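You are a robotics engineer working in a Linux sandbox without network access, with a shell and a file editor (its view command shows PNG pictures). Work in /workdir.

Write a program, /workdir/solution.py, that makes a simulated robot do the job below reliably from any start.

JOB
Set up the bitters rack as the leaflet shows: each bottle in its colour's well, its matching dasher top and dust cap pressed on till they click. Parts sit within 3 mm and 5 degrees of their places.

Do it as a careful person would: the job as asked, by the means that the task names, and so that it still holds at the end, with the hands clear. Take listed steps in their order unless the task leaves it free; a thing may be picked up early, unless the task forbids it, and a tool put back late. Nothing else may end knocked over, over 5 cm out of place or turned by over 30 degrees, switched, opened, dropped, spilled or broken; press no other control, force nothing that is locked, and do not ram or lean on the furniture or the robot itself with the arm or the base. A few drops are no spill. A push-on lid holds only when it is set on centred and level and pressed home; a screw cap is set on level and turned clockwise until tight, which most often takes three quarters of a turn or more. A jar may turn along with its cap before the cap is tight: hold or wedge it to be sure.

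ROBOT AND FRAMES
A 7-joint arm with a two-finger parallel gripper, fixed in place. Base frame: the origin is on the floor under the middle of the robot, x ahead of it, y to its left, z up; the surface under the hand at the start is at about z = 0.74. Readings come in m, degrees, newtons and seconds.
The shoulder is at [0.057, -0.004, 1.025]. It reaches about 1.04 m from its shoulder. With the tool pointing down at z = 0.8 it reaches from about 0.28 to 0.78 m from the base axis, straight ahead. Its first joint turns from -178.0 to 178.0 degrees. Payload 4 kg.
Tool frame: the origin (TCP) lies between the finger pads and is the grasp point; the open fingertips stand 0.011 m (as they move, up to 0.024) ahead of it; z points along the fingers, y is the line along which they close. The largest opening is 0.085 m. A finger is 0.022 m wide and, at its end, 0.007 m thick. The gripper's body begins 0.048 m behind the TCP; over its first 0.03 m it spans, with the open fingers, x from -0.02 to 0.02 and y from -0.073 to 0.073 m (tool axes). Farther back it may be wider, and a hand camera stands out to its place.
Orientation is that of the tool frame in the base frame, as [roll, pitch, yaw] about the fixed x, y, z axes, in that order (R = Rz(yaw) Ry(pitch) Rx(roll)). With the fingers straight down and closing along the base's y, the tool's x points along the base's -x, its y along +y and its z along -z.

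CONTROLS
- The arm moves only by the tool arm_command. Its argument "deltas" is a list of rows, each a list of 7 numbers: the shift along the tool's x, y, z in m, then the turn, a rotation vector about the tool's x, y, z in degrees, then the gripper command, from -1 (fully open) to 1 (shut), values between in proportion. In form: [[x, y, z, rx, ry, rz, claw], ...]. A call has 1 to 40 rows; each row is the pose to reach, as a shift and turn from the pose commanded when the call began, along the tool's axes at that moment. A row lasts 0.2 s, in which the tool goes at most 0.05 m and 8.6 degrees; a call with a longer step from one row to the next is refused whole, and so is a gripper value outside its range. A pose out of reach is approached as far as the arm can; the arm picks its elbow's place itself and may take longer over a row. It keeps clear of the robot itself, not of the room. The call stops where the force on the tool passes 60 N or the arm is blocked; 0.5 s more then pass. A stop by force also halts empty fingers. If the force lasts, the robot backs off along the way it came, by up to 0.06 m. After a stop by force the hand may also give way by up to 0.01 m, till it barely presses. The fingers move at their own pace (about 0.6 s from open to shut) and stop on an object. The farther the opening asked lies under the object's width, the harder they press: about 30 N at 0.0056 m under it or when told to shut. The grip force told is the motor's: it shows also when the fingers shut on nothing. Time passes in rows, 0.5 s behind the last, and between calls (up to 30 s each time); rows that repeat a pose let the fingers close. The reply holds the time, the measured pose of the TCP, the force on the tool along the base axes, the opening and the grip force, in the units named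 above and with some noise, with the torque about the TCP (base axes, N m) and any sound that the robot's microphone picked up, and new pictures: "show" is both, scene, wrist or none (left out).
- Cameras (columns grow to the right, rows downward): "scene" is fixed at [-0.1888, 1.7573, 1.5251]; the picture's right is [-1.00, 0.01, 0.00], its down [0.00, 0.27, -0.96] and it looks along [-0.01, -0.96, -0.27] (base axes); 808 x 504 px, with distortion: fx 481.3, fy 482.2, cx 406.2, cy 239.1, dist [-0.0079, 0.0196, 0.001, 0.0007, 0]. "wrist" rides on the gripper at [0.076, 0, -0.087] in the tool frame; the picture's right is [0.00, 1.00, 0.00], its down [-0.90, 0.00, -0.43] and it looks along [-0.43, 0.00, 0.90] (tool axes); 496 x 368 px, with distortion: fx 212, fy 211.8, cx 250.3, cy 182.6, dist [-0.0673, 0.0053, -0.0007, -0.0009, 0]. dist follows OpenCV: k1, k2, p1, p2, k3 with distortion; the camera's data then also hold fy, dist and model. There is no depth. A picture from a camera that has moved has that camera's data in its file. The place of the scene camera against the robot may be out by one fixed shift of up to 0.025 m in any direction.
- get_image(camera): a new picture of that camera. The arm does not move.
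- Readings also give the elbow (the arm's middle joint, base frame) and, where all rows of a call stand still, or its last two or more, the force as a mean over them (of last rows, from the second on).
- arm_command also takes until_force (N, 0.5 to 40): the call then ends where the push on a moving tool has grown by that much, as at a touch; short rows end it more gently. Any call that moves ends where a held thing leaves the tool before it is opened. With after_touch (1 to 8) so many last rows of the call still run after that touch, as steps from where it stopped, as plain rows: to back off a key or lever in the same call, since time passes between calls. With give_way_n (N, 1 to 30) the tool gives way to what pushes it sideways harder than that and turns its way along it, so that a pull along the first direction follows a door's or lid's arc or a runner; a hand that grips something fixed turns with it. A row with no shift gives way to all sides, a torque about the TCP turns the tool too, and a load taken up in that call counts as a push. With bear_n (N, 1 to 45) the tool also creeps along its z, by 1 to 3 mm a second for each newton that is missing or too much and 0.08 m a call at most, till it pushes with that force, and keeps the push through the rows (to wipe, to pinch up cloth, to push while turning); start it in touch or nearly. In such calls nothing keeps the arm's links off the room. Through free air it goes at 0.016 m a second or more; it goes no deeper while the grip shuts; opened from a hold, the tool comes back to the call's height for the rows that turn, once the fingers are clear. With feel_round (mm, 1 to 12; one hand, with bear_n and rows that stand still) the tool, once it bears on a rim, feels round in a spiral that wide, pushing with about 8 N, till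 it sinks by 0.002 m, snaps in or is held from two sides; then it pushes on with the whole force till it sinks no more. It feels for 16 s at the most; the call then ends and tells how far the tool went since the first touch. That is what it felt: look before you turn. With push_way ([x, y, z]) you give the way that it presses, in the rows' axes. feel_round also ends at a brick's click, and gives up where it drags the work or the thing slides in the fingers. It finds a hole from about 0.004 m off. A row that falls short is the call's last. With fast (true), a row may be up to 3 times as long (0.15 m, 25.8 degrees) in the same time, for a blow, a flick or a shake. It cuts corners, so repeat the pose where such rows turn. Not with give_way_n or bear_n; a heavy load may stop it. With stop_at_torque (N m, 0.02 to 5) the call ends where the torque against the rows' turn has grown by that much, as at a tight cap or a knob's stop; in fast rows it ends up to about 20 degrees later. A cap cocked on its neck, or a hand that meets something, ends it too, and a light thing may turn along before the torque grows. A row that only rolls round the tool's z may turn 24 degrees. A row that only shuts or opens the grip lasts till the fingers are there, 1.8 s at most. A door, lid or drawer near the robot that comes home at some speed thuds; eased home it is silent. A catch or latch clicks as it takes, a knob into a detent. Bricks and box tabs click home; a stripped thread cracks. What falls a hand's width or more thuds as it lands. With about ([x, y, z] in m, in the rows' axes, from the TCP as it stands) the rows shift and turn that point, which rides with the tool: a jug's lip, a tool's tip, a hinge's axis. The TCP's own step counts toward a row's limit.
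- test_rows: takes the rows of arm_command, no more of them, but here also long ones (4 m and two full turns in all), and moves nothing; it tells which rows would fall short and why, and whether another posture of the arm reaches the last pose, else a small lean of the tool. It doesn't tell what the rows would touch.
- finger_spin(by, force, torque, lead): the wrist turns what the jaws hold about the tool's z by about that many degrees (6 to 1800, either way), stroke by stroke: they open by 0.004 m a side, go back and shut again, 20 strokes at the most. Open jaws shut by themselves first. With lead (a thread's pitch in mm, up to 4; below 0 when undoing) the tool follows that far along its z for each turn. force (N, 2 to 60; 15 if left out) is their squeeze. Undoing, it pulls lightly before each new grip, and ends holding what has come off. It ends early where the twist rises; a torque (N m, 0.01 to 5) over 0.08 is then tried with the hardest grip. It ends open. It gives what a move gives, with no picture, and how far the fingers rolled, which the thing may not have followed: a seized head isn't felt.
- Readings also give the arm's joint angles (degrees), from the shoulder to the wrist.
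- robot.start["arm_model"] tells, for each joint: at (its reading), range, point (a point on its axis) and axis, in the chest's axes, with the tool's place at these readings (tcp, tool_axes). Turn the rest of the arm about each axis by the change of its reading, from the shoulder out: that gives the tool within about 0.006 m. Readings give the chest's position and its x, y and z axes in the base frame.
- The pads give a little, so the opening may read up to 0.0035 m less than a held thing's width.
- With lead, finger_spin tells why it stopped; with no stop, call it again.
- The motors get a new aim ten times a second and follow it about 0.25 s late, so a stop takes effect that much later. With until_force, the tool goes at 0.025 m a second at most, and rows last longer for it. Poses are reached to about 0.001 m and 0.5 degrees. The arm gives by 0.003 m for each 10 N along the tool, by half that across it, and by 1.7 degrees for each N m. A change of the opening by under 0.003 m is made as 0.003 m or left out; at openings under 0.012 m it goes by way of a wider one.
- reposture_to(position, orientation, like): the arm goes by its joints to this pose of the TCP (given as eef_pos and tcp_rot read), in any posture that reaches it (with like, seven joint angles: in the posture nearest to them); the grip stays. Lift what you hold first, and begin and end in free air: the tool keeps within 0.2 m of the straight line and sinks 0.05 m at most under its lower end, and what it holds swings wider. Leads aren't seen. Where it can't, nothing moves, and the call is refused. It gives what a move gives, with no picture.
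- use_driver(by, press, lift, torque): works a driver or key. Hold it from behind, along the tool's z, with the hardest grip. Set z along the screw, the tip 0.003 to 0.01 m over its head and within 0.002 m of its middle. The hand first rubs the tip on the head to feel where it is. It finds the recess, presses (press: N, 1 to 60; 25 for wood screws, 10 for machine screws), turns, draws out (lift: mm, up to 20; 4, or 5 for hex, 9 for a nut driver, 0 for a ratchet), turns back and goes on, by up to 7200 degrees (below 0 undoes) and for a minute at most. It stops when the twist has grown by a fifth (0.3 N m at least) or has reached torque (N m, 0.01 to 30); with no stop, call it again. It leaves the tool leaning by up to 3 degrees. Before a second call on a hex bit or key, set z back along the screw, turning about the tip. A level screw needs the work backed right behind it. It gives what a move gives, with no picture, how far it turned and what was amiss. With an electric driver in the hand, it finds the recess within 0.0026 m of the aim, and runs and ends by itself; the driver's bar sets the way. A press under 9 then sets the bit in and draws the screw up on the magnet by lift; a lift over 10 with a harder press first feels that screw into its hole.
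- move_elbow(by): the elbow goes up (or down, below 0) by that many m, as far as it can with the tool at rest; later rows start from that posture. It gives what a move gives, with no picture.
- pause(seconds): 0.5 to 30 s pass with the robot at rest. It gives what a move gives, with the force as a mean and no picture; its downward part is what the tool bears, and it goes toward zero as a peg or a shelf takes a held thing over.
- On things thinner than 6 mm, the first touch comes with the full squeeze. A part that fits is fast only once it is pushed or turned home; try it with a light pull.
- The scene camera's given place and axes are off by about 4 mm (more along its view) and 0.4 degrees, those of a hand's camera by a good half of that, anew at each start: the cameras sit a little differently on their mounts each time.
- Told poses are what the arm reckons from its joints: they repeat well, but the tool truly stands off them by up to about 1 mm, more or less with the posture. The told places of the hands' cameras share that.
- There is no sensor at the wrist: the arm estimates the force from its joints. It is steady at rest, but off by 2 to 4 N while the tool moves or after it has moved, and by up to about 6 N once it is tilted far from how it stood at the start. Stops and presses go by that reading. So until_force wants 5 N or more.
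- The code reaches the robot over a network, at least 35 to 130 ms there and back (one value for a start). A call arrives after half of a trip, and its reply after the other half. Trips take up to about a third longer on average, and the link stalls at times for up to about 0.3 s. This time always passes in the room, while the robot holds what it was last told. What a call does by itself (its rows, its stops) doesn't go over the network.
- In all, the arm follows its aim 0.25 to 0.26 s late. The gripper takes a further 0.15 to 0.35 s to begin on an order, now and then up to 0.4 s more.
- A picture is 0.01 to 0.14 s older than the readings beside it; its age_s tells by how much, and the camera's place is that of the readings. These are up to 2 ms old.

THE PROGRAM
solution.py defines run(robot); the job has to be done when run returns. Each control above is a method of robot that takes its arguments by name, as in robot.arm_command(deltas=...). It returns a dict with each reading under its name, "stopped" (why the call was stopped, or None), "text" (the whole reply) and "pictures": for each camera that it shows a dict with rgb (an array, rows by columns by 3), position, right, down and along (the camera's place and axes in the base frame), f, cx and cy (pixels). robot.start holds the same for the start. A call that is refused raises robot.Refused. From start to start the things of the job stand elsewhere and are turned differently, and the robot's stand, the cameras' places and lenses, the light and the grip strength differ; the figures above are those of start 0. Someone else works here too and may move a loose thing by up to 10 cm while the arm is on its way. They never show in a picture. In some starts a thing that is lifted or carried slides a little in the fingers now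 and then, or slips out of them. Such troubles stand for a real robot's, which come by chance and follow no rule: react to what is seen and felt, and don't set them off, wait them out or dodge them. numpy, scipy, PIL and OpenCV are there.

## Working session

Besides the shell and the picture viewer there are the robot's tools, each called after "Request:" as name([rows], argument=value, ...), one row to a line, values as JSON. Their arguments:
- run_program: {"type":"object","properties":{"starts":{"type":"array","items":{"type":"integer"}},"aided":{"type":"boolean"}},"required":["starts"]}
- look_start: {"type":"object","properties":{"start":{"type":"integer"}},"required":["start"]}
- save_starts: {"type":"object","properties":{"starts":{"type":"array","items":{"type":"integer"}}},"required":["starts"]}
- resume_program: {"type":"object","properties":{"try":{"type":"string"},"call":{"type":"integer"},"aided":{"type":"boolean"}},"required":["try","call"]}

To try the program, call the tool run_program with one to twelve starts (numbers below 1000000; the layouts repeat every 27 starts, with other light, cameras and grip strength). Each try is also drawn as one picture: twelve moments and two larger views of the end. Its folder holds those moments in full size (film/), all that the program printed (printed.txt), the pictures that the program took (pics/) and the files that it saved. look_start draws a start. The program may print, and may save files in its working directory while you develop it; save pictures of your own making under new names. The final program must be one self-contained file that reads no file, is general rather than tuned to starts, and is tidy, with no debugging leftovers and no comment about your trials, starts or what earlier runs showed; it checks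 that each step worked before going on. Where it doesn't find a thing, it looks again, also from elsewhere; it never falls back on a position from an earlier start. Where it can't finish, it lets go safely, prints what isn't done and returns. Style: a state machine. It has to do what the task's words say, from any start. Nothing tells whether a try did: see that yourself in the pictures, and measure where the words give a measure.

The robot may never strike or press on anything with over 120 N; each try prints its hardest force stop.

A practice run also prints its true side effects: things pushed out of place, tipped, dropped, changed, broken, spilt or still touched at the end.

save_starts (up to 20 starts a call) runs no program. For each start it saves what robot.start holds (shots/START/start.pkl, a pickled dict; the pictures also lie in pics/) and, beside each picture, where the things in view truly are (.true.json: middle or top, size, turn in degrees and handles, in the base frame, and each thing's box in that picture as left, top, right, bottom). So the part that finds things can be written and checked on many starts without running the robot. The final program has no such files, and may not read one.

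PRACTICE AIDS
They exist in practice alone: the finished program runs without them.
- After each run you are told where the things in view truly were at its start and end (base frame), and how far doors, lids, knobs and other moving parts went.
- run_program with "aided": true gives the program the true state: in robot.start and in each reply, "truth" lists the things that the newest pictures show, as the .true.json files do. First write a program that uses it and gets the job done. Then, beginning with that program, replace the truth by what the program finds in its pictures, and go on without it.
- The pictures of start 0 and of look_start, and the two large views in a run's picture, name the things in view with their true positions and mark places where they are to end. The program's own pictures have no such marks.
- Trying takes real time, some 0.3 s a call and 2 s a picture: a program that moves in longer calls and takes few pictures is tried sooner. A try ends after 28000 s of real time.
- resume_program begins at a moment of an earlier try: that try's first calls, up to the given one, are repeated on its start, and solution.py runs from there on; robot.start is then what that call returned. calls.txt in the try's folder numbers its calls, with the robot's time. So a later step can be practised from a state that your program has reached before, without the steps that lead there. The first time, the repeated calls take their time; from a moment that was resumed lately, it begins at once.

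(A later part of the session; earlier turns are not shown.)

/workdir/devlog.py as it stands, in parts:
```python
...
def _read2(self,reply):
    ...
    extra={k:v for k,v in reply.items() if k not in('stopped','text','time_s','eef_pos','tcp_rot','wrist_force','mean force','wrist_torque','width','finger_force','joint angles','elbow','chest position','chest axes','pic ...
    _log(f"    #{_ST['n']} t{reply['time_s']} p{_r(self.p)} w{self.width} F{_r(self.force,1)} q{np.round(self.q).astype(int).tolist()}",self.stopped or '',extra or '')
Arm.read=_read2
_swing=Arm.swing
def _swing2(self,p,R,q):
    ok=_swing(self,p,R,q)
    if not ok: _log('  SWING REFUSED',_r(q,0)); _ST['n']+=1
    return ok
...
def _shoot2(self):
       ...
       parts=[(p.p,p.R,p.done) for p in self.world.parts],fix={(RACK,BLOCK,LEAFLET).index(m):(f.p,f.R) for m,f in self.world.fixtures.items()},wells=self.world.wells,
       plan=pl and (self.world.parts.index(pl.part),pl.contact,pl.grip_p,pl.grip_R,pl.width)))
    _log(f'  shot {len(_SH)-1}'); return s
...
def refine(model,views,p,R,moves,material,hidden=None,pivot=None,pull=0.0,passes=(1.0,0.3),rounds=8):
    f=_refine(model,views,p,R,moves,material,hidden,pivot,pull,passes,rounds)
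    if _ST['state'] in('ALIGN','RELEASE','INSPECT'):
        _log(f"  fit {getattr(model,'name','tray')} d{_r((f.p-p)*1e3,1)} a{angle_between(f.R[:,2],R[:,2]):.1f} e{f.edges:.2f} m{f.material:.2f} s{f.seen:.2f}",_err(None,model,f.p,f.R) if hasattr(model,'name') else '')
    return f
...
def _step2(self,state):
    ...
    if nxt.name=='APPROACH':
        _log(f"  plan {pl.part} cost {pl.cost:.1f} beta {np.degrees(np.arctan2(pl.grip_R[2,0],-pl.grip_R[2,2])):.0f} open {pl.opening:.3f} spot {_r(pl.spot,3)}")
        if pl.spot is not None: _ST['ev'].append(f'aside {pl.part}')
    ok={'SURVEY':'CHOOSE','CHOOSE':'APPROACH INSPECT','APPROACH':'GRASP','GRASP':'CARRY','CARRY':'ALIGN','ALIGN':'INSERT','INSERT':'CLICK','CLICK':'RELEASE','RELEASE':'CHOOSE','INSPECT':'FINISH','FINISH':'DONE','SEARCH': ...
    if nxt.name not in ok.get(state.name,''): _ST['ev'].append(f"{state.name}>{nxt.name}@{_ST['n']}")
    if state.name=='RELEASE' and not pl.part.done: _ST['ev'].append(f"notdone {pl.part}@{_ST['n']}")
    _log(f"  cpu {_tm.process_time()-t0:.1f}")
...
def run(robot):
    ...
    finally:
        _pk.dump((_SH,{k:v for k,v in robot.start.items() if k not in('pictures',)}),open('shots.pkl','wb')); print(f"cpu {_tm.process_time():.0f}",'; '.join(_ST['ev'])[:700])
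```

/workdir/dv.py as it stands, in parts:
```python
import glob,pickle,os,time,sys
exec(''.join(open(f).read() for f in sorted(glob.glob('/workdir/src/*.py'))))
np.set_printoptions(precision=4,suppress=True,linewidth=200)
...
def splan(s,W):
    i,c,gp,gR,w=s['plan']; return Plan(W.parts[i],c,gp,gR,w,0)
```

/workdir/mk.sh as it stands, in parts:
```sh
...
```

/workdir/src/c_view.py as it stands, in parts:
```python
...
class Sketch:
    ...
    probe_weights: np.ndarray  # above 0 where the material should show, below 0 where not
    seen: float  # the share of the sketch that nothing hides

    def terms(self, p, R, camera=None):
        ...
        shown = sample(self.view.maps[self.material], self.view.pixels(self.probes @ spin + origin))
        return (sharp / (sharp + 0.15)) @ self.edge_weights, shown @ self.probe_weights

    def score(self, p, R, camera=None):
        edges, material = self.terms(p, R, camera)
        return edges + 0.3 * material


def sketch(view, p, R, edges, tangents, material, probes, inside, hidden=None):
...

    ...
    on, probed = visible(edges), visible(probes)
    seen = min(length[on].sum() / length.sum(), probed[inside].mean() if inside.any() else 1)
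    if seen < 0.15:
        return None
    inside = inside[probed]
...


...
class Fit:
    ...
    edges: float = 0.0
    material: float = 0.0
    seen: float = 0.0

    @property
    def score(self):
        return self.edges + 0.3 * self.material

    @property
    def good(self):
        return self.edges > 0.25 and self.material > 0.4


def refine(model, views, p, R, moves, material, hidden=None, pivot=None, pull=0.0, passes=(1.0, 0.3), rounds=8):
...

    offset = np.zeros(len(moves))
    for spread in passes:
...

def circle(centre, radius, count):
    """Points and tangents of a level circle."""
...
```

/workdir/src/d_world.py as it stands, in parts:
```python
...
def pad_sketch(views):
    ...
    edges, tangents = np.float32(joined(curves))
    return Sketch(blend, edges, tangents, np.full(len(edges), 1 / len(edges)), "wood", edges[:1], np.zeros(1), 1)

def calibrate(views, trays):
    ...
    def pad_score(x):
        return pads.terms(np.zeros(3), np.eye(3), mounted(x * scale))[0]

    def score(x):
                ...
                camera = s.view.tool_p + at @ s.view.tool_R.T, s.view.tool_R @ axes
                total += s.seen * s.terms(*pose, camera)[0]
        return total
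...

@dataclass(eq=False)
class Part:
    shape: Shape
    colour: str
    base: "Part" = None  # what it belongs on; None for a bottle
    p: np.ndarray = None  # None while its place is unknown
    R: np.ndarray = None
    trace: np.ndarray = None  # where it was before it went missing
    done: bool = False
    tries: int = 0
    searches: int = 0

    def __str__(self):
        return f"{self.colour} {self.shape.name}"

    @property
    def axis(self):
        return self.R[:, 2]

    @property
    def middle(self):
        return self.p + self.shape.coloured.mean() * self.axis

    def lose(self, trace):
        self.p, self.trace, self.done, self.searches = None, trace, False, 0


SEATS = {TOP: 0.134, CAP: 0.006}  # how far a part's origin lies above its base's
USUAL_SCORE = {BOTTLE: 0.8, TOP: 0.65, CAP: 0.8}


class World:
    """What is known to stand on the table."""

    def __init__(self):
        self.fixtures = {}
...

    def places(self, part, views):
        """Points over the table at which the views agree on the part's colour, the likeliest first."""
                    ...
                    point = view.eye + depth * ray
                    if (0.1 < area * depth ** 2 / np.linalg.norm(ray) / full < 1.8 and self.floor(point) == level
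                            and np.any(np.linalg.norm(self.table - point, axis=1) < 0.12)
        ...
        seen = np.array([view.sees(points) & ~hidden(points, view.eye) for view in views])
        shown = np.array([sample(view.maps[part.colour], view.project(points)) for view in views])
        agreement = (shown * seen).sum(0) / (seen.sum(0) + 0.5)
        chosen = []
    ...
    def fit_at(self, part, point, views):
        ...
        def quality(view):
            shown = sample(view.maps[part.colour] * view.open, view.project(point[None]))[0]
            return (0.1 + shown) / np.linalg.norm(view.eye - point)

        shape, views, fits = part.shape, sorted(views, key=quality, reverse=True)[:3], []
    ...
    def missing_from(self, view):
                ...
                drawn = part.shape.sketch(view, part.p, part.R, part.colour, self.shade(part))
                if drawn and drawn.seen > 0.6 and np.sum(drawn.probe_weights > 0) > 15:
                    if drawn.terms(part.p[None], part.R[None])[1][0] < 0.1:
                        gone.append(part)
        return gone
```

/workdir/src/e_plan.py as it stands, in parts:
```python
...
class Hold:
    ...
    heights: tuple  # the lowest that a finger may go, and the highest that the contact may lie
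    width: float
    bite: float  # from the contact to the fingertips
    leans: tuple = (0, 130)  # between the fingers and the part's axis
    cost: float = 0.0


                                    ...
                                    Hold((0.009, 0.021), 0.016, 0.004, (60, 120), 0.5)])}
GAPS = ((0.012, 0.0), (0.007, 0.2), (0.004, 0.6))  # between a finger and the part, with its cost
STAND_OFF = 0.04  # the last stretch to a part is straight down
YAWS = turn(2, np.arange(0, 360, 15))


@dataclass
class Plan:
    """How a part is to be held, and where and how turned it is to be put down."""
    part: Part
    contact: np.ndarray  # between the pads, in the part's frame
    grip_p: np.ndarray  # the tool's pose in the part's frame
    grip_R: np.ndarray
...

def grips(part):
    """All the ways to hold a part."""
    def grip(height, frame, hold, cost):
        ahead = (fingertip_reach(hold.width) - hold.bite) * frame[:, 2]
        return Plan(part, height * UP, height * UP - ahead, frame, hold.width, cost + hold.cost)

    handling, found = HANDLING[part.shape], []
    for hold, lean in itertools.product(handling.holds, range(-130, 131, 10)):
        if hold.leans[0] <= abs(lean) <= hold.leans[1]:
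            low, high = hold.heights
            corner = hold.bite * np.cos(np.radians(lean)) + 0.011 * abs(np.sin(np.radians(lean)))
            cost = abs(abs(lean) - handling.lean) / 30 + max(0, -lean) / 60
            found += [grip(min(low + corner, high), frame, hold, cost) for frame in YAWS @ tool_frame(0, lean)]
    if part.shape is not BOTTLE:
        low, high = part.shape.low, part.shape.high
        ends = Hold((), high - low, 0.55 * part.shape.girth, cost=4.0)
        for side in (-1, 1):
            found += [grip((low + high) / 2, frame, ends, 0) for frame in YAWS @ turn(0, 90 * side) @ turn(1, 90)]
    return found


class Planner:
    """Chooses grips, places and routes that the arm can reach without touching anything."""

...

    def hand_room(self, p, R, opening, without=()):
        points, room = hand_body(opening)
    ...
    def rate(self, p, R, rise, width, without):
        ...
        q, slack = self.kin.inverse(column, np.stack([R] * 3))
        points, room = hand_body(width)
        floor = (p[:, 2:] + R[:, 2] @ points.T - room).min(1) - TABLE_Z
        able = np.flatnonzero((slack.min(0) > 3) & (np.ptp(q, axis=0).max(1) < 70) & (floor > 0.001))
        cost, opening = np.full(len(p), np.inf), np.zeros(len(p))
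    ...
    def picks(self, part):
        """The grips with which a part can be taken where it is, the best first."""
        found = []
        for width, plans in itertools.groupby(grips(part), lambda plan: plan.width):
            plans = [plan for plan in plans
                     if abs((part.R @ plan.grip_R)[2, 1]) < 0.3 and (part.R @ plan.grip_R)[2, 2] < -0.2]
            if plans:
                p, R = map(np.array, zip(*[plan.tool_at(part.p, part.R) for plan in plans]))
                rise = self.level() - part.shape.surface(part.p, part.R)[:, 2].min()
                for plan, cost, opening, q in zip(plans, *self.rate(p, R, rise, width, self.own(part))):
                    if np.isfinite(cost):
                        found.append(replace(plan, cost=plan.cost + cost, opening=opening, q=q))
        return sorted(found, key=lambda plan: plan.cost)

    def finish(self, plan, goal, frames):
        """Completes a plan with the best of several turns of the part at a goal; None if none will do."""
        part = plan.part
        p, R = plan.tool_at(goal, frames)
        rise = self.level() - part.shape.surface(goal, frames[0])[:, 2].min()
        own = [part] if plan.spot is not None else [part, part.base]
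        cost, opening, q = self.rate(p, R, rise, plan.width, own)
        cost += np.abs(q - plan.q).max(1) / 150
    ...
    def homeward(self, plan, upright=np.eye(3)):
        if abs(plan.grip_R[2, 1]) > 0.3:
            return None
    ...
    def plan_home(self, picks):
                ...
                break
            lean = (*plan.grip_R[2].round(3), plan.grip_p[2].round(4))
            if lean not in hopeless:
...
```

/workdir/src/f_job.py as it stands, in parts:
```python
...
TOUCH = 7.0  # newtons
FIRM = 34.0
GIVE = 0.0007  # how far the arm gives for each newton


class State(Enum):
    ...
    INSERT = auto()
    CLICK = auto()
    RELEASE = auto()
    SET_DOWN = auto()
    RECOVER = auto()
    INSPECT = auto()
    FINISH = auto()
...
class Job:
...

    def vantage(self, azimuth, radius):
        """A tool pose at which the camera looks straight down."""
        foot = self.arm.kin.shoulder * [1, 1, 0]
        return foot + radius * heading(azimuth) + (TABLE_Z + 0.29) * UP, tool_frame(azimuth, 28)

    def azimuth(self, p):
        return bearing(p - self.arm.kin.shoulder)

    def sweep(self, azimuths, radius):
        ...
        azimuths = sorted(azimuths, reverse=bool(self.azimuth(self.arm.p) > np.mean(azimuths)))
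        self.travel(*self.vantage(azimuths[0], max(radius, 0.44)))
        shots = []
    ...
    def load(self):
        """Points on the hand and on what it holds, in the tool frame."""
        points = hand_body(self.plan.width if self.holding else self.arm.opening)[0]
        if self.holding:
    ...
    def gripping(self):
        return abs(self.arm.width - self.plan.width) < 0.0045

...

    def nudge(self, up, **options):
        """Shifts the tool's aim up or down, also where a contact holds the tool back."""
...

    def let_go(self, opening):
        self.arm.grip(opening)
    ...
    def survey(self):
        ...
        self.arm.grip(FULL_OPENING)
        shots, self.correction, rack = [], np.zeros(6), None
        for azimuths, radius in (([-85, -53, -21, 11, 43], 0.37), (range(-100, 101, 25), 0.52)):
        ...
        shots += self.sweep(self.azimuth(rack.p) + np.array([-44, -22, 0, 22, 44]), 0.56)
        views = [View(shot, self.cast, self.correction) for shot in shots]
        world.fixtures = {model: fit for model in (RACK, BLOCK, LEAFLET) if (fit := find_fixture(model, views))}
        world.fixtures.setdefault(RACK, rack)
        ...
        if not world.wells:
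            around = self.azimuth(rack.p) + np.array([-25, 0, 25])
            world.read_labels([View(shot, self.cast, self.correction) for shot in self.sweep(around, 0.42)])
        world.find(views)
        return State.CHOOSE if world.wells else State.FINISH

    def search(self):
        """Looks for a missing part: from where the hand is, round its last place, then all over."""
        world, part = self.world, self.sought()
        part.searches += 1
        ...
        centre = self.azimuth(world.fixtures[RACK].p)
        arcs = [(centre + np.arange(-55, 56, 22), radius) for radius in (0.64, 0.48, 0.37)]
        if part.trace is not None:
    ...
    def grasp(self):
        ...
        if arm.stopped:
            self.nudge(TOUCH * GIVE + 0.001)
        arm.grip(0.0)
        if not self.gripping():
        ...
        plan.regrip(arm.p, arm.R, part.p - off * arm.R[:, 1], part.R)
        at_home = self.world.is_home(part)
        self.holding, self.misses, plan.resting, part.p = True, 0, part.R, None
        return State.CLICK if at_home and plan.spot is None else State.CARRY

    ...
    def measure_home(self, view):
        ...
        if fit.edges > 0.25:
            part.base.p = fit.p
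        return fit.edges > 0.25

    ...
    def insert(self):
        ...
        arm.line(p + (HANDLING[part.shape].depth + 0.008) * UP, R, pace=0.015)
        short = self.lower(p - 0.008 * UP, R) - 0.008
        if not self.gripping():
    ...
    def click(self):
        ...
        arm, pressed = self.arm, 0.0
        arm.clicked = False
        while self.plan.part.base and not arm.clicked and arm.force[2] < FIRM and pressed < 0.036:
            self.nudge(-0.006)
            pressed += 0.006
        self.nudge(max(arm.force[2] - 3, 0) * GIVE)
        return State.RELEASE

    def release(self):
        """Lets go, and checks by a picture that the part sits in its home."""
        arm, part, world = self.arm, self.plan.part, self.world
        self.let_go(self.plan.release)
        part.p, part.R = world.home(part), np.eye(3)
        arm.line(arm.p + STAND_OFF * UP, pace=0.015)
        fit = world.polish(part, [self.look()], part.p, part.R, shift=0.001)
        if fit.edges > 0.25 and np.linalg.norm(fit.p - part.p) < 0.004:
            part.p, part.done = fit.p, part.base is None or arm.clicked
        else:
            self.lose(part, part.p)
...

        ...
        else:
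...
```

View /workdir/tmp/a.png

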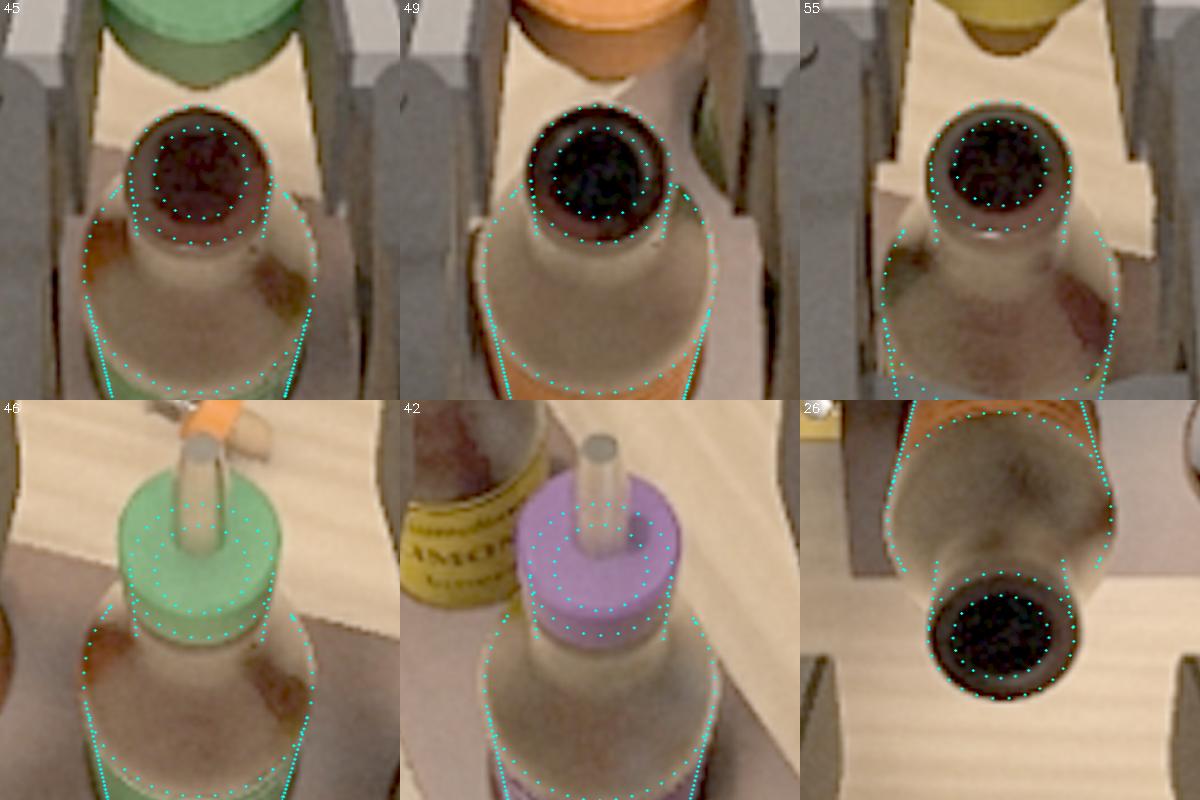

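```bash
cd /workdir; python3 - <<'E'
def sub(f,*pairs):
    f='/workdir/src/'+f; s=open(f).read()
    for a,b in pairs:
        assert s.count(a)==1,(f,a,s.count(a)); s=s.replace(a,b)
    open(f,'w').write(s)
open('/workdir/ed.py','w').write('''def sub(f,*pairs):
    f='/workdir/src/'+f; s=open(f).read()
    for a,b in pairs:
        assert s.count(a)==1,(f,a,s.count(a)); s=s.replace(a,b)
    open(f,'w').write(s)
def between(f,a,b,new):
    f='/workdir/src/'+f; s=open(f).read(); i=s.index(a); j=s.index(b,i) if b else len(s)
    open(f,'w').write(s[:i]+new+s[j:])
''')
from ed import *
sub('c_view.py',
("""    seen: float  # the share of the sketch that nothing hides
""","""    seen: np.ndarray  # the shares of the edges and of the material that nothing hides
"""),
("""        return (sharp / (sharp + 0.15)) @ self.edge_weights, shown @ self.probe_weights

    def score(self, p, R, camera=None):
        edges, material = self.terms(p, R, camera)
        return edges + 0.3 * material
""","""        return np.stack([(sharp / (sharp + 0.15)) @ self.edge_weights, shown @ self.probe_weights], -1)
"""),
("""    seen = min(length[on].sum() / length.sum(), probed[inside].mean() if inside.any() else 1)
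    if seen < 0.15:
""","""    seen = np.array([length[on].sum() / length.sum(), probed[inside].sum() / (inside.sum() + 5)])
    if seen[0] < 0.15:
"""),
("""    material: float = 0.0
    seen: float = 0.0
""","""    material: float = 0.0
"""),
("""        return self.edges + 0.3 * self.material
""","""        return TERM_WEIGHTS @ [self.edges, self.material]
"""),
("""@dataclass
class Sketch:""","""TERM_WEIGHTS = np.array([1.0, 0.3])  # of edges and of material, in a fit's score


@dataclass
class Sketch:"""))
between('c_view.py',"    offset = np.zeros(len(moves))","def circle(",'''    def terms(x):
        poses = pose(x)
        return sum(s.seen * s.terms(*poses) for s in sketches) / (sum(s.seen for s in sketches) + [0, 0.03])

    def score(x):
        return terms(x) @ TERM_WEIGHTS - pull * np.log1p(x * x).sum(1)

    offset = np.zeros(len(moves))
    for spread in passes:
        sketches = [s for s in (model.sketch(view, *pose(offset), material, hidden) for view in views) if s]
        if not sketches:
            return Fit(p, R)
        offset = climb(score, offset, [spread] * len(moves), rounds, 30 * len(moves))
    return Fit(*pose(offset), *terms(offset[None])[0])


''')
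sub('d_world.py',
("edges[:1], np.zeros(1), 1)","edges[:1], np.zeros(1), None)"),
("mounted(x * scale))[0]","mounted(x * scale))[:, 0]"),
("total += s.seen * s.terms(*pose, camera)[0]","total += s.seen[0] * s.terms(*pose, camera)[:, 0]"),
("""                if drawn and drawn.seen > 0.6 and np.sum(drawn.probe_weights > 0) > 15:
                    if drawn.terms(part.p[None], part.R[None])[1][0] < 0.1:
                        gone.append(part)
""","""                if drawn and drawn.seen.min() > 0.6 and drawn.terms(part.p[None], part.R[None])[0, 1] < 0.1:
                    gone.append(part)
"""))
between('e_plan.py',"@dataclass\nclass Hold:","GAPS =",'''@dataclass
class Hold:
    """A place at which the fingers can take a part, from all sides."""
    heights: tuple  # the lowest that a finger may go, and the highest that the contact may lie
    width: float
    bite: float  # from the contact to the fingertips
    leans: tuple = (0, 130)  # between the fingers and the part's axis
    cost: float = 0.0
    final: bool = True  # whether the part can go home while it is held so


@dataclass
class Handling:
    depth: float  # how far the part goes into its place
    hover: float  # the gap at which the camera sees both the part and its place
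    lean: float  # the best angle between the fingers and the part's axis
    holds: list
    crown: float = None  # the height of the face on which it is pressed home
    straddle: float = None  # the opening with which it is pressed


HANDLING = {
    BOTTLE: Handling(0.030, 0.020, 0, [
        Hold((0.104, 0.122), 0.0236, 0.012, (0, 50)),
        Hold((0.068, 0.068), 0.0468, 0.014, (60, 120))]),
    TOP: Handling(0.016, 0.040, 70, [
        Hold((-0.005, 0.007), 0.026, 0.008, (50, 130)),
        Hold((-0.005, 0.005), 0.026, 0.005, (50, 130), 0.7),
        Hold((-0.019, -0.019), 0.015, 0.005, (50, 130), 3.0, False),
        Hold((-0.023, -0.023), 0.015, 0.002, (50, 130), 3.2, False),
        Hold((0.021, 0.021), 0.008, 0.007, (50, 130), 3.0, False)], crown=0.006, straddle=0.0136),
    CAP: Handling(0.024, 0.025, 0, [
        Hold((0.009, 0.021), 0.016, 0.008),
        Hold((0.009, 0.021), 0.016, 0.004, (60, 120), 0.5)], crown=0.030, straddle=0.0)}
''')
between('e_plan.py',"def grips(part):","class Planner",'''def grips(part):
    """All the ways to hold a part."""
    def all_round(height, frame, hold, cost):
        p = height * UP - (fingertip_reach(hold.width) - hold.bite) * frame[:, 2]
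        if shape.distance(hand_body(hold.width + 0.002)[0] @ frame.T + p).min() < 0:
            return []
        return [Plan(part, hold, height * UP, yaw @ p, yaw @ frame, cost + hold.cost) for yaw in YAWS]

    shape, handling, found = part.shape, HANDLING[part.shape], []
    for hold, lean in itertools.product(handling.holds, range(-130, 131, 10)):
        if hold.leans[0] <= abs(lean) <= hold.leans[1]:
            low, high = hold.heights
            corner = hold.bite * max(np.cos(np.radians(lean)), 0) + 0.011 * abs(np.sin(np.radians(lean)))
            cost = abs(abs(lean) - handling.lean) / 30 + max(0, -lean) / 60
            found += all_round(min(low + corner, high), tool_frame(0, lean), hold, cost)
    if shape is not BOTTLE:
        endwise = Hold((), shape.high - shape.low, 0.55 * shape.girth, cost=4.0, final=False)
        for side in (-90, 90):
            found += all_round((shape.low + shape.high) / 2, turn(0, side) @ turn(1, 90), endwise, 0)
    return found


''')
sub('e_plan.py',
("""    part: Part
    contact""","""    part: Part
    hold: Hold
    contact"""),
("""    width: float
    cost: float
    opening""","""    cost: float
    opening"""),
("lambda plan: plan.width)","lambda plan: plan.hold.width)"),
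("rise, plan.width, own)","rise, plan.hold.width, own)"),
("if abs(plan.grip_R[2, 1]) > 0.3:","if not plan.hold.final:"),
("((0.012, 0.0), (0.007, 0.2), (0.004, 0.6))","((0.012, 0.0), (0.007, 0.2), (0.004, 0.6), (0.0025, 1.2))"))
between('f_job.py',"        short = self.lower(","    def set_down",'''        arm.clicked = False
        short = self.lower(p - 0.008 * UP, R) - 0.008
        if not self.gripping():
            return State.RECOVER
        if short < 0.007:
            return State.RELEASE
        self.misses += 1
        arm.line(*plan.tool_at(self.hover(), plan.goal_R), pace=0.015)
        return State.ALIGN if self.misses < 3 else State.SET_DOWN

    def release(self):
        part = self.plan.part
        self.let_go(self.plan.release)
        part.p, part.R = self.world.home(part), np.eye(3)
        return State.PRESS if part.base and not self.arm.clicked else State.VERIFY

    def press(self):
        """Presses a top or a cap down with the fingertips, till it clicks or bears a firm push."""
        arm, part = self.arm, self.plan.part
        handling, down = HANDLING[part.shape], -UP @ arm.R
        tip = fingertip_reach(handling.straddle)
        touch = [0.01 * down[0], 0, tip] if down[2] > 0.75 else [0.011 * np.sign(down[0]), 0, tip - 0.003]
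        p = self.world.home(part) + handling.crown * UP - arm.R @ touch
        arm.line(p + 0.012 * UP, pace=0.012)
        arm.grip(handling.straddle)
        arm.clicked = False
        for force in PUSHES:
            if not arm.clicked:
                arm.line(p - 0.04 * UP, pace=0.005, until_force=force)
        home = arm.clicked or abs(arm.p[2] - p[2]) < 0.003
        arm.line(p + 0.012 * UP, pace=0.012)
        arm.grip(self.plan.release)
        if not home:
            self.lose(part, part.p)
        return State.VERIFY if home else State.CHOOSE

    def verify(self):
        """Checks by a picture that the part sits in its home."""
        part = self.plan.part
        self.arm.line(self.plan.tool_at(part.p, self.plan.goal_R)[0] + STAND_OFF * UP, pace=0.015)
        fit = self.world.polish(part, [self.look()], part.p, part.R, shift=0.001)
        part.p = fit.p
        part.done = fit.edges > 0.25 and self.world.is_home(part)
        if not part.done:
            self.lose(part, part.p)
        return State.CHOOSE

''')
sub('f_job.py',
("""FIRM = 34.0
GIVE = 0.0007  # how far the arm gives for each newton
""","""PUSHES = (24.0, 38.0)
"""),
("""    CLICK = auto()
    RELEASE = auto()
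""","""    RELEASE = auto()
    PRESS = auto()
    VERIFY = auto()
"""),
("hand_body(self.plan.width if","hand_body(self.plan.hold.width if"),
("self.arm.width - self.plan.width","self.arm.width - self.plan.hold.width"),
("(0.64, 0.48, 0.37)","(0.48, 0.64, 0.37)"),
("""                return State.CHOOSE
        return State.GRASP
""","""                return State.CHOOSE
        if self.world.is_home(part) and plan.spot is None:
            return State.PRESS if part.base else State.VERIFY
        return State.GRASP
"""),
("""            self.nudge(TOUCH * GIVE + 0.001)
""","""            arm.line(arm.p + 0.001 * UP)
"""),
("""        at_home = self.world.is_home(part)
""",""),
("return State.CLICK if at_home and plan.spot is None else State.CARRY","return State.CARRY"),
("""            self.nudge(TOUCH * GIVE)
""",""),
("part.base.p = fit.p\n","part.base.p = (part.base.p + fit.p) / 2\n"))
between('f_job.py',"    def nudge(","    def let_go","")
s=open('/workdir/devlog.py').read()
s=s.replace("pl.grip_R,pl.width)","pl.grip_R,pl.hold.width)").replace(" s{f.seen:.2f}","").replace("'ALIGN','RELEASE','INSPECT'","'ALIGN','VERIFY','INSPECT'").replace("'INSERT':'CLICK','CLICK':'RELEASE','RELEASE':'CHOOSE'","'INSERT':'RELEASE','RELEASE':'PRESS VERIFY','PRESS':'VERIFY','VERIFY':'CHOOSE'").replace("state.name=='RELEASE' and","state.name=='VERIFY' and")
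s=s.replace("self.stopped or '',extra or '')","('STOP:'+self.stopped[15:60]) if self.stopped else '',extra or '',_ST.pop('cmd',''))")
s=s.replace("_swing=Arm.swing\n","""_send=Arm.send
_CM=[]
def _send2(self,steps,**o):
    p,R=self.p,self.R; _send(self,steps,**o); _CM.append(('rows',np.array(steps[-1]),p,R,self.p,self.R,bool(self.stopped),_ST['state'],len(steps)))
Arm.send=_send2
_swing=Arm.swing
""").replace("    if not ok: _log(","    _CM.append(('swing',(p,R),None,None,self.p,self.R,not ok,_ST['state'],0))\n    if not ok: _log(").replace("open('shots.pkl','wb'));","open('shots.pkl','wb')); _pk.dump(_CM,open('cmd.pkl','wb'));")
s=s.replace("open {pl.opening:.3f}","w {pl.hold.width} open {pl.opening:.3f}")
open('/workdir/devlog.py','w').write(s)
s=open('/workdir/dv.py').read().replace("Plan(W.parts[i],c,gp,gR,w,0)","Plan(W.parts[i],Hold((),w,0),c,gp,gR,0)"); open('/workdir/dv.py','w').write(s)
E
sh mk.sh; export OMP_NUM_THREADS=1; python3 t12.py 6 15 2 10 > tmp/o1.txt 2>&1 &
cd /workdir; cat > q.py <<'E'
from dv import *
SH,_=ldrun('011_start34'); V=[sview(s) for s in SH[:10]]; W=sworld(SH[10]); W.map_table(V); pt=W.stack('purple')[0]; P=np.array([0.379,-0.057,0.785])
print(W.places(pt,V)); f=W.fit_at(pt,P,V); print(f)
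montage([zoom(v,P,0.12,250) for v in V],5)
E
python3 q.py; wait; cat tmp/o1.txt
```

```text
[array([ 0.5892, -0.2521,  0.7634])]
Fit(p=array([ 0.3792, -0.0573,  0.74  ]), R=array([[1., 0., 0.],
       [0., 1., 0.],
       [0., 0., 1.]]), edges=np.float64(0.5735258079976484), material=np.float64(0.33790822707075213))
6 26 yellow dasher top c7.2 b-90 o76 ASIDE[0.52 0.1  0.75] | STUCK ['orange dasher top']
15 22 green dasher top c5.9 b-60 o34
2 27 green dasher top c4.6 b80 o34
10 22 green dasher top c7.3 b-100 o40 ASIDE[ 0.52 -0.1   0.75]
```

View /workdir/tmp/a.png

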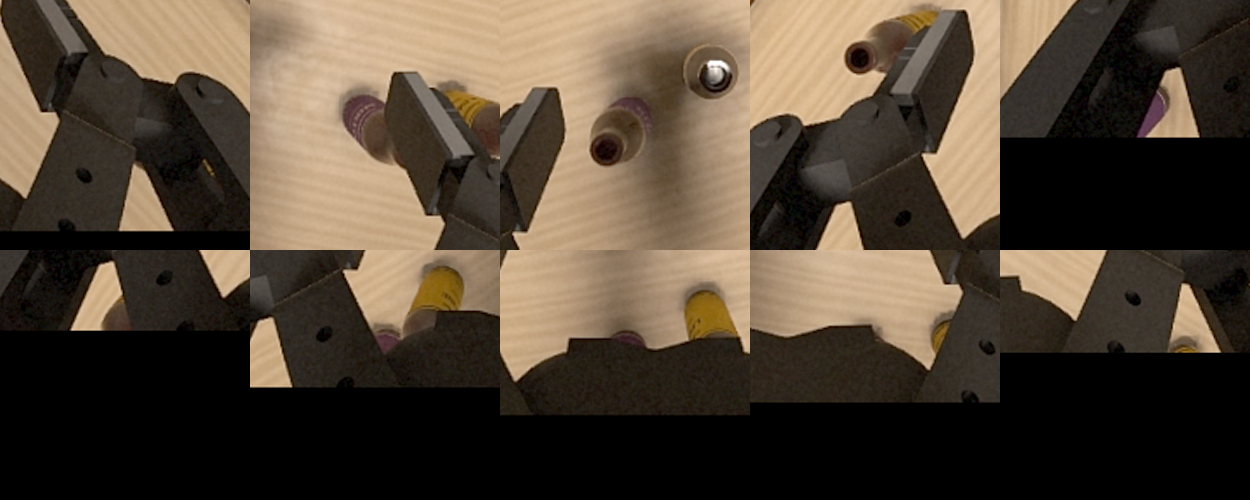

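```bash
cd /workdir; python3 - <<'E'
from ed import *
sub('c_view.py',("self.edges > 0.25 and self.material > 0.4","self.edges > 0.25 and self.material > 0.25 and self.score > 0.4"))
sub('d_world.py',
("""        shown = np.array([sample(view.maps[part.colour], view.project(points)) for view in views])
""","""        shown = np.array([self.shown(part, points, view) for view in views])
"""),
("""            shown = sample(view.maps[part.colour] * view.open, view.project(point[None]))[0]
            return (0.1 + shown) / np.linalg.norm(view.eye - point)
""","""            return (0.1 + self.shown(part, point[None], view)[0]) / np.linalg.norm(view.eye - point)
"""),
("if (0.1 < area","if (0.06 < area"),
("""    def places(self""",'''    @staticmethod
    def shown(part, points, view):
        """How much of a part's colour a view shows where it would be, were its middle at these points."""
        near = 0.9 * part.shape.girth * unit((view.eye - points) * [1, 1, 0])
        probes = np.stack([points, points + near, points + near - 0.3 * np.ptp(part.shape.coloured) * UP])
        return sample(view.maps[part.colour] * view.open, view.project(probes)).max(0)

    def places(self'''))
between('f_job.py',"    def vantage(","    def azimuth(",'''    def vantage(self, azimuth, radius):
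        """A tool pose for looking down at the table; close to the robot the camera looks back a little."""
        foot = self.arm.kin.shoulder * [1, 1, 0]
        lean = np.interp(radius, [0.36, 0.56], [12, 30])
        return foot + radius * heading(azimuth) + (TABLE_Z + 0.29) * UP, tool_frame(azimuth, lean)

''')
between('f_job.py',"        shots, self.correction, rack","        views = [View(shot, self.cast, self.correction) for shot in shots]\n        world.fixtures",'''        shots, self.correction, covered = [], np.zeros(6), []
        for azimuths in (range(-66, 45, 22), (66, 88, 110), (-88, -110, -132)):
            shots += self.sweep(azimuths, 0.56)
            covered += azimuths
            self.cast = colour_cast([shot[0] for shot in shots])
            rack = find_fixture(RACK, [View(shot, self.cast, self.correction) for shot in shots])
            if rack:
                break
        else:
            return State.FINISH
        around = self.azimuth(rack.p) + np.array([-44, -22, 0, 22, 44])
        beyond = [azimuth for azimuth in around if not min(covered) - 12 < azimuth < max(covered) + 12]
        shots += self.sweep(beyond, 0.56) if beyond else []
        shots += self.sweep(around, 0.37)
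''')
sub('f_job.py',("self.vantage(azimuths[0], max(radius, 0.44))","self.vantage(azimuths[0], radius)"),
("""            around = self.azimuth(rack.p) + np.array([-25, 0, 25])
            world.read_labels([View(shot, self.cast, self.correction) for shot in self.sweep(around, 0.42)])
""","""            world.read_labels([View(shot, self.cast, self.correction) for shot in self.sweep(around, 0.46)])
"""))
E
python3 q.py
cat > q2.py <<'E'
from dv import *
s=6; W=ldworld(s); d=pickle.load(open(f'shots/{s}/start.pkl','rb')); P=Planner(Kinematics(d),W)
pt=W.stack('orange')[1]; G=grips(pt); out=[]
for g in G:
    p,R=g.tool_at(pt.p,pt.R)
    if abs(R[2,1])<0.3 and R[2,2]<-0.6:
        pts,room=hand_body(g.hold.width); fl=(p[2]+pts@R[2]-room).min()-TABLE_Z
        if fl>-0.002: out.append((round(P.hand_room(p[None],R[None],g.hold.width+0.005,[pt])[0]*1e3,1),round(fl*1e3,1),g.hold.heights,round(np.degrees(np.arctan2(np.hypot(*g.grip_R[2,:2]),-g.grip_R[2,2]))),R[2].round(2)))
for o in sorted(out,key=lambda o:-o[0])[:14]: print(o)
E
python3 q2.py
```

```text
[array([ 0.3885, -0.0439,  0.7634]), array([ 0.5892, -0.2521,  0.7634])]
Fit(p=array([ 0.3792, -0.0573,  0.74  ]), R=array([[1., 0., 0.],
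       [0., 1., 0.],
       [0., 0., 1.]]), edges=np.float64(0.5735258079976484), material=np.float64(0.33790822707075213))
(np.float64(6.5), np.float64(-1.3), (-0.023, -0.023), 70, array([-0.08, -0.24, -0.97]))
(np.float64(6.5), np.float64(-1.3), (-0.023, -0.023), 70, array([ 0.08,  0.24, -0.97]))
(np.float64(4.4), np.float64(-1.4), (-0.023, -0.023), 60, array([ 0.09, -0.24, -0.97]))
(np.float64(4.4), np.float64(-1.4), (-0.023, -0.023), 60, array([-0.09,  0.24, -0.97]))
(np.float64(2.1), np.float64(0.3), (-0.023, -0.023), 80, array([-0.24, -0.  , -0.97]))
(np.float64(2.1), np.float64(0.3), (-0.023, -0.023), 80, array([ 0.24,  0.  , -0.97]))
(np.float64(0.2), np.float64(-0.9), (-0.019, -0.019), 80, array([-0.24, -0.  , -0.97]))
(np.float64(0.2), np.float64(-0.9), (-0.019, -0.019), 80, array([ 0.24,  0.  , -0.97]))
(np.float64(-0.1), np.float64(2.2), (-0.023, -0.023), 70, array([-0.07, -0.  , -1.  ]))
(np.float64(-0.1), np.float64(2.2), (-0.023, -0.023), 70, array([ 0.07,  0.  , -1.  ]))
(np.float64(-1.3), np.float64(-1.4), (-0.023, -0.023), 90, array([-0.41, -0.  , -0.91]))
(np.float64(-1.3), np.float64(-1.4), (-0.023, -0.023), 90, array([ 0.41,  0.  , -0.91]))
(np.float64(-2.5), np.float64(1.8), (-0.023, -0.023), 60, array([ 0.1 , -0.  , -0.99]))
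(np.float64(-2.5), np.float64(1.8), (-0.023, -0.023), 60, array([-0.1 ,  0.  , -0.99]))
```

```bash
cd /workdir; python3 - <<'E'
from ed import *
between('e_plan.py',"@dataclass\nclass Hold:","@dataclass\nclass Handling",'''@dataclass
class Hold:
    """A place at which the fingers can take a part, from all sides."""
    heights: tuple  # the lowest that a finger may go, and the highest that the contact may lie
    width: float
    bite: float  # from the contact to the fingertips
    spare: float  # how much of the bite may be given up to keep the fingertips off the table
    leans: tuple = (0, 130)  # between the fingers and the part's axis
    cost: float = 0.0
    final: bool = True  # whether the part can go home while it is held so


''')
between('e_plan.py',"HANDLING = {","GAPS =",'''HANDLING = {
    BOTTLE: Handling(0.030, 0.020, 0, [
        Hold((0.104, 0.122), 0.0236, 0.012, 0.0, (0, 50)),
        Hold((0.068, 0.068), 0.0468, 0.016, 0.008, (60, 120))]),
    TOP: Handling(0.016, 0.040, 70, [
        Hold((-0.005, 0.007), 0.026, 0.009, 0.004, (50, 130)),
        Hold((-0.019, -0.019), 0.015, 0.006, 0.003, (50, 130), 3.0, False),
        Hold((-0.023, -0.023), 0.015, 0.003, 0.004, (50, 130), 3.2, False),
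        Hold((0.021, 0.021), 0.008, 0.007, 0.003, (50, 130), 3.0, False)], crown=0.006, straddle=0.0136),
    CAP: Handling(0.024, 0.025, 0, [
        Hold((0.009, 0.021), 0.016, 0.008, 0.005)], crown=0.030, straddle=0.0)}
''')
sub('e_plan.py',
("0.55 * shape.girth, cost=4.0","0.7 * shape.girth, 0.003, cost=4.0"),
("cost + hold.cost) for yaw in YAWS]","cost + hold.cost) for yaw in SPINS]"),
("YAWS = turn(2, np.arange(0, 360, 15))\n","YAWS = turn(2, np.arange(0, 360, 15))\nSPINS = np.vstack([YAWS, turn(2, [-7, 7, 173, 187])])\n"),
("""        points, room = hand_body(width)
        floor = (p[:, 2:] + R[:, 2] @ points.T - room).min(1) - TABLE_Z
""","""        floor = self.height(p, R, width) - TABLE_Z
"""),
("""    def hand_room(""",'''    @staticmethod
    def height(p, R, opening):
        """The highest level surface that the hand clears at each pose."""
        points, room = hand_body(opening)
        return (p[:, 2:] + R[:, 2] @ points.T - room).min(1)

    def hand_room('''))
between('e_plan.py',"        found = []\n        for width, plans","    def finish(",'''        found = []
        rise = self.level() - part.shape.surface(part.p, part.R)[:, 2].min()
        for hold, plans in itertools.groupby(grips(part), lambda plan: plan.hold):
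            plans = list(plans)
            p, R = map(np.array, zip(*[plan.tool_at(part.p, part.R) for plan in plans]))
            sunk = np.maximum(self.world.floor(part.middle) + 0.0015 - self.height(p, R, hold.width), 0)
            back = sunk / np.maximum(-R[:, 2, 2], 0.1)
            fit = np.flatnonzero((np.abs(R[:, 2, 1]) < 0.3) & (R[:, 2, 2] < -0.2) & (back <= hold.spare))
            rates = self.rate((p - back[:, None] * R[..., 2])[fit], R[fit], rise, hold.width, self.own(part))
            for i, cost, opening, q in zip(fit, *rates):
                if np.isfinite(cost):
                    plan = plans[i]
                    found.append(replace(plan, grip_p=plan.grip_p - back[i] * plan.grip_R[:, 2],
                                         cost=plan.cost + cost + 200 * back[i], opening=opening, q=q))
        return sorted(found, key=lambda plan: plan.cost)

''')
sub('e_plan.py',("lean = (*plan.grip_R[2].round(3), plan.grip_p[2].round(4))","lean = (plan.hold.width, *plan.grip_R[2].round(3))"))
E
sed -i 's/Hold((),w,0)/Hold((),w,0,0)/' dv.py; sh mk.sh; export OMP_NUM_THREADS=1; python3 t12.py 6 15 > tmp/o1.txt 2>&1 & python3 t12.py 2 10; wait; cat tmp/o1.txt
```

```text
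2 36 green dasher top c4.6 b90 o34
10 32 green dasher top c6.4 b-90 o40 ASIDE[ 0.52 -0.1   0.75]
6 34 yellow dasher top c4.3 b-90 o76 ASIDE[ 0.34 -0.38  0.75] | orange dasher top c6.5 b70 o23 ASIDE[ 0.52 -0.    0.75]
15 25 green dasher top c6.0 b-60 o31
```

Request:
run_program(starts=[34,33,15,37], aided=true)

```text
start 34: the program ran to its end; ended at 629 s after 336 calls; force stops 0; side effects: none; picture: runs/012_start34/film.png
truly, at the start (base frame, m): bitters bottle middle [0.581, 0.084, 0.804], turned -101.0 degrees; bitters bottle middle [0.583, 0.195, 0.804], turned -167.0 degrees; bitters bottle middle [0.401, -0.152, 0.804], turned -18.0 degrees; bitters bottle middle [0.379, -0.057, 0.804], turned 163.0 degrees; dasher top middle [0.745, -0.077, 0.756], turned -95.0 degrees; dust cap middle [0.576, -0.463, 0.777], turned -101.0 degrees; dasher top middle [0.509, -0.333, 0.753], turned 20.0 degrees; dust cap middle [0.567, -0.51, 0.777], turned -101.0 degrees; dasher top middle [0.652, -0.351, 0.753], turned 44.0 degrees; dust cap middle [0.558, -0.557, 0.777], turned -101.0 degrees; dasher top middle [0.346, -0.539, 0.753], turned -171.0 degrees; dust cap middle [0.585, -0.415, 0.777], turned -101.0 degrees
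truly, at the end (base frame, m): bitters bottle middle [0.63, -0.029, 0.814], turned -102.0 degrees; bitters bottle middle [0.63, -0.104, 0.814], turned -167.0 degrees; bitters bottle middle [0.63, -0.178, 0.814], turned -17.0 degrees; bitters bottle middle [0.63, -0.252, 0.814], turned 103.0 degrees; dasher top middle [0.63, -0.029, 0.888], turned -153.0 degrees; dust cap middle [0.63, -0.029, 0.905], turned -99.0 degrees; dasher top middle [0.63, -0.104, 0.888], turned -166.0 degrees; dust cap middle [0.63, -0.104, 0.905], turned -47.0 degrees; dasher top middle [0.63, -0.178, 0.888], turned -166.0 degrees; dust cap middle [0.63, -0.178, 0.905], turned -40.0 degrees; dasher top middle [0.63, -0.252, 0.888], turned -119.0 degrees; dust cap middle [0.63, -0.252, 0.905], turned -102.0 degrees
The rack is set up.
cpu 167 ALIGN>SET_DOWN@143

start 33: the program ran to its end; ended at 723 s after 387 calls; force stops 0; side effects: none; picture: runs/012_start33/film.png
truly, at the start (base frame, m): bitters bottle middle [0.425, 0.091, 0.804], turned -9.0 degrees; bitters bottle middle [0.506, 0.205, 0.804], turned -23.0 degrees; bitters bottle middle [0.801, 0.197, 0.804], turned 64.0 degrees; bitters bottle middle [0.633, 0.483, 0.804], turned 25.0 degrees; dasher top middle [0.622, -0.02, 0.756], turned -112.0 degrees; dust cap middle [0.473, -0.209, 0.777], turned -80.0 degrees; dasher top middle [0.478, -0.392, 0.753], turned -169.0 degrees; dust cap middle [0.481, -0.257, 0.777], turned -80.0 degrees; dasher top middle [0.655, -0.155, 0.753], turned 73.0 degrees; dust cap middle [0.49, -0.304, 0.777], turned -80.0 degrees; dasher top middle [0.58, -0.429, 0.753], turned 163.0 degrees; dust cap middle [0.464, -0.162, 0.777], turned -80.0 degrees; drying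 block middle [0.507, -0.228, 0.756], turned -80.0 degrees
truly, at the end (base frame, m): bitters bottle middle [0.679, 0.121, 0.814], turned -16.0 degrees; bitters bottle middle [0.679, 0.047, 0.814], turned -23.0 degrees; bitters bottle middle [0.68, -0.028, 0.814], turned 60.0 degrees; bitters bottle middle [0.679, -0.101, 0.814], turned -49.0 degrees; dasher top middle [0.679, 0.121, 0.888], turned -115.0 degrees; dust cap middle [0.679, 0.121, 0.905], turned -81.0 degrees; dasher top middle [0.679, 0.047, 0.888], turned 151.0 degrees; dust cap middle [0.679, 0.047, 0.905], turned -80.0 degrees; dasher top middle [0.68, -0.028, 0.888], turned -137.0 degrees; dust cap middle [0.68, -0.028, 0.905], turned -80.0 degrees; dasher top middle [0.679, -0.101, 0.888], turned -121.0 degrees; dust cap middle [0.679, -0.101, 0.905], turned -78.0 degrees; drying block middle [0.507, -0.228, 0.756], turned -80.0 degrees
The rack is set up.
cpu 180 aside yellow dasher top; CARRY>SET_DOWN@38; aside orange dasher top; CARRY>SET_DOWN@58; SET_DOWN>RECOVER@61; lose orange dasher top in RECOVER; CHOOSE>SEARCH@63; CARRY>RECOVER@94; lose orange bottle in RECOVER; CHOOSE>SEARCH@96; lose yellow bottle in APPROACH; APPROACH>CHOOSE@128; CHOOSE>SEARCH@128

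start 15: the program ran to its end; ended at 1012 s after 552 calls; force stops 0; side effects: none; picture: runs/012_start15/film.png
truly, at the start (base frame, m): bitters bottle middle [0.673, -0.277, 0.804], turned -27.0 degrees; bitters bottle middle [0.821, -0.178, 0.804], turned 19.0 degrees; bitters bottle middle [0.713, -0.179, 0.804], turned 28.0 degrees; bitters bottle middle [0.438, -0.293, 0.804], turned -166.0 degrees; dasher top middle [0.361, -0.462, 0.756], turned -56.0 degrees; dust cap middle [0.267, -0.669, 0.777], turned -141.0 degrees; dasher top middle [0.369, -0.613, 0.755], turned -111.0 degrees; dust cap middle [0.23, -0.699, 0.777], turned -141.0 degrees; dasher top middle [0.198, -0.326, 0.753], turned -63.0 degrees; dust cap middle [0.192, -0.729, 0.777], turned -141.0 degrees; dasher top middle [0.029, -0.691, 0.753], turned -174.0 degrees; dust cap middle [0.305, -0.64, 0.777], turned -141.0 degrees; drying block middle [0.267, -0.708, 0.756], turned -141.0 degrees
truly, at the end (base frame, m): bitters bottle middle [0.567, -0.395, 0.814], turned -27.0 degrees; bitters bottle middle [0.821, -0.178, 0.804], turned 19.0 degrees; bitters bottle middle [0.462, -0.499, 0.814], turned 26.0 degrees; bitters bottle middle [0.409, -0.552, 0.814], turned -166.0 degrees; dasher top middle [0.567, -0.395, 0.888], turned 21.0 degrees; dust cap middle [0.567, -0.395, 0.905], turned -147.0 degrees; dasher top middle [0.369, -0.613, 0.755], turned -111.0 degrees; dust cap middle [0.23, -0.699, 0.777], turned -141.0 degrees; dasher top middle [0.462, -0.499, 0.888], turned 136.0 degrees; dust cap middle [0.462, -0.499, 0.905], turned -101.0 degrees; dasher top middle [0.409, -0.552, 0.888], turned -159.0 degrees
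Not done: purple dust cap, green bottle, green dasher top, green dust cap
cpu 207 CARRY>RECOVER@59; lose yellow bottle in RECOVER; CHOOSE>SEARCH@61; lose green bottle in APPROACH; APPROACH>CHOOSE@92; CHOOSE>SEARCH@92; lose green bottle in APPROACH; APPROACH>CHOOSE@106; CHOOSE>SEARCH@106; lose green bottle in APPROACH; APPROACH>CHOOSE@119; CHOOSE>SEARCH@119; lose green bottle in APPROACH; APPROACH>CHOOSE@151; CHOOSE>SEARCH@151; lose green bottle in APPROACH; APPROACH>CHOOSE@163; CHOOSE>SEARCH@163; lose green bottle in APPROACH; APPROACH>CHOOSE@175; CHOOSE>SEARCH@175; lose green bottle in APPROACH; APPROACH>CHOOSE@187; CHOOSE>SEARCH@187; lose green bottle in APPROACH; APPROACH>CHOOSE@199; CHOOSE>SEARCH@199; lose green bottle in APPROACH; APPROACH>CHOOSE@211; CHOOSE>SEARCH@2

start 37: the program ran to its end; ended at 998 s after 559 calls; force stops 0; side effects: none; picture: runs/012_start37/film.png
truly, at the start (base frame, m): bitters bottle middle [0.854, -0.046, 0.804], turned 28.0 degrees; bitters bottle middle [0.567, 0.063, 0.804], turned 24.0 degrees; bitters bottle middle [0.842, 0.345, 0.804], turned 37.0 degrees; bitters bottle middle [0.703, 0.248, 0.804], turned 128.0 degrees; dasher top middle [0.662, -0.347, 0.756], turned -79.0 degrees; dust cap middle [0.52, -0.335, 0.777], turned -91.0 degrees; dasher top middle [0.777, -0.113, 0.753], turned 42.0 degrees; dust cap middle [0.519, -0.383, 0.777], turned -91.0 degrees; dasher top middle [0.569, -0.068, 0.753], turned -167.0 degrees; dust cap middle [0.517, -0.431, 0.777], turned -91.0 degrees; dasher top middle [0.556, -0.152, 0.753], turned -93.0 degrees; dust cap middle [0.521, -0.287, 0.777], turned -91.0 degrees; drying block middle [0.549, -0.36, 0.756], turned -91.0 degrees
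truly, at the end (base frame, m): bitters bottle middle [0.68, 0.02, 0.814], turned 58.0 degrees; bitters bottle middle [0.68, -0.054, 0.814], turned 25.0 degrees; bitters bottle middle [0.842, 0.345, 0.804], turned 37.0 degrees; bitters bottle middle [0.68, -0.201, 0.814], turned 127.0 degrees; dasher top middle [0.68, 0.02, 0.888], turned 162.0 degrees; dust cap middle [0.68, 0.02, 0.905], turned -90.0 degrees; dasher top middle [0.68, -0.054, 0.888], turned 140.0 degrees; dust cap middle [0.68, -0.054, 0.905], turned -78.0 degrees; dasher top middle [0.569, -0.068, 0.753], turned -167.0 degrees; dust cap middle [0.517, -0.43, 0.777], turned -92.0 degrees; dasher top middle [0.68, -0.201, 0.888], turned -115.0 degrees; dust cap middle [0.68, -0.201, 0.905], turned 132.0 degrees
Not done: yellow bottle, yellow dasher top, yellow dust cap
cpu 225 lose orange bottle in APPROACH; APPROACH>CHOOSE@68; CHOOSE>SEARCH@68; lose yellow bottle in APPROACH; APPROACH>CHOOSE@80; CHOOSE>SEARCH@80; lose yellow bottle in APPROACH; APPROACH>CHOOSE@112; CHOOSE>SEARCH@112; lose yellow bottle in APPROACH; APPROACH>CHOOSE@124; CHOOSE>SEARCH@124; lose yellow bottle in APPROACH; APPROACH>CHOOSE@136; CHOOSE>SEARCH@136; lose yellow bottle in APPROACH; APPROACH>CHOOSE@148; CHOOSE>SEARCH@148; lose yellow bottle in APPROACH; APPROACH>CHOOSE@160; CHOOSE>SEARCH@160; lose yellow bottle in APPROACH; APPROACH>CHOOSE@172; CHOOSE>SEARCH@172; lose yellow bottle in APPROACH; APPROACH>CHOOSE@184; CHOOSE>SEARCH@184; lose green dasher top in APPROACH; APPROACH>CHOOSE@252;
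```

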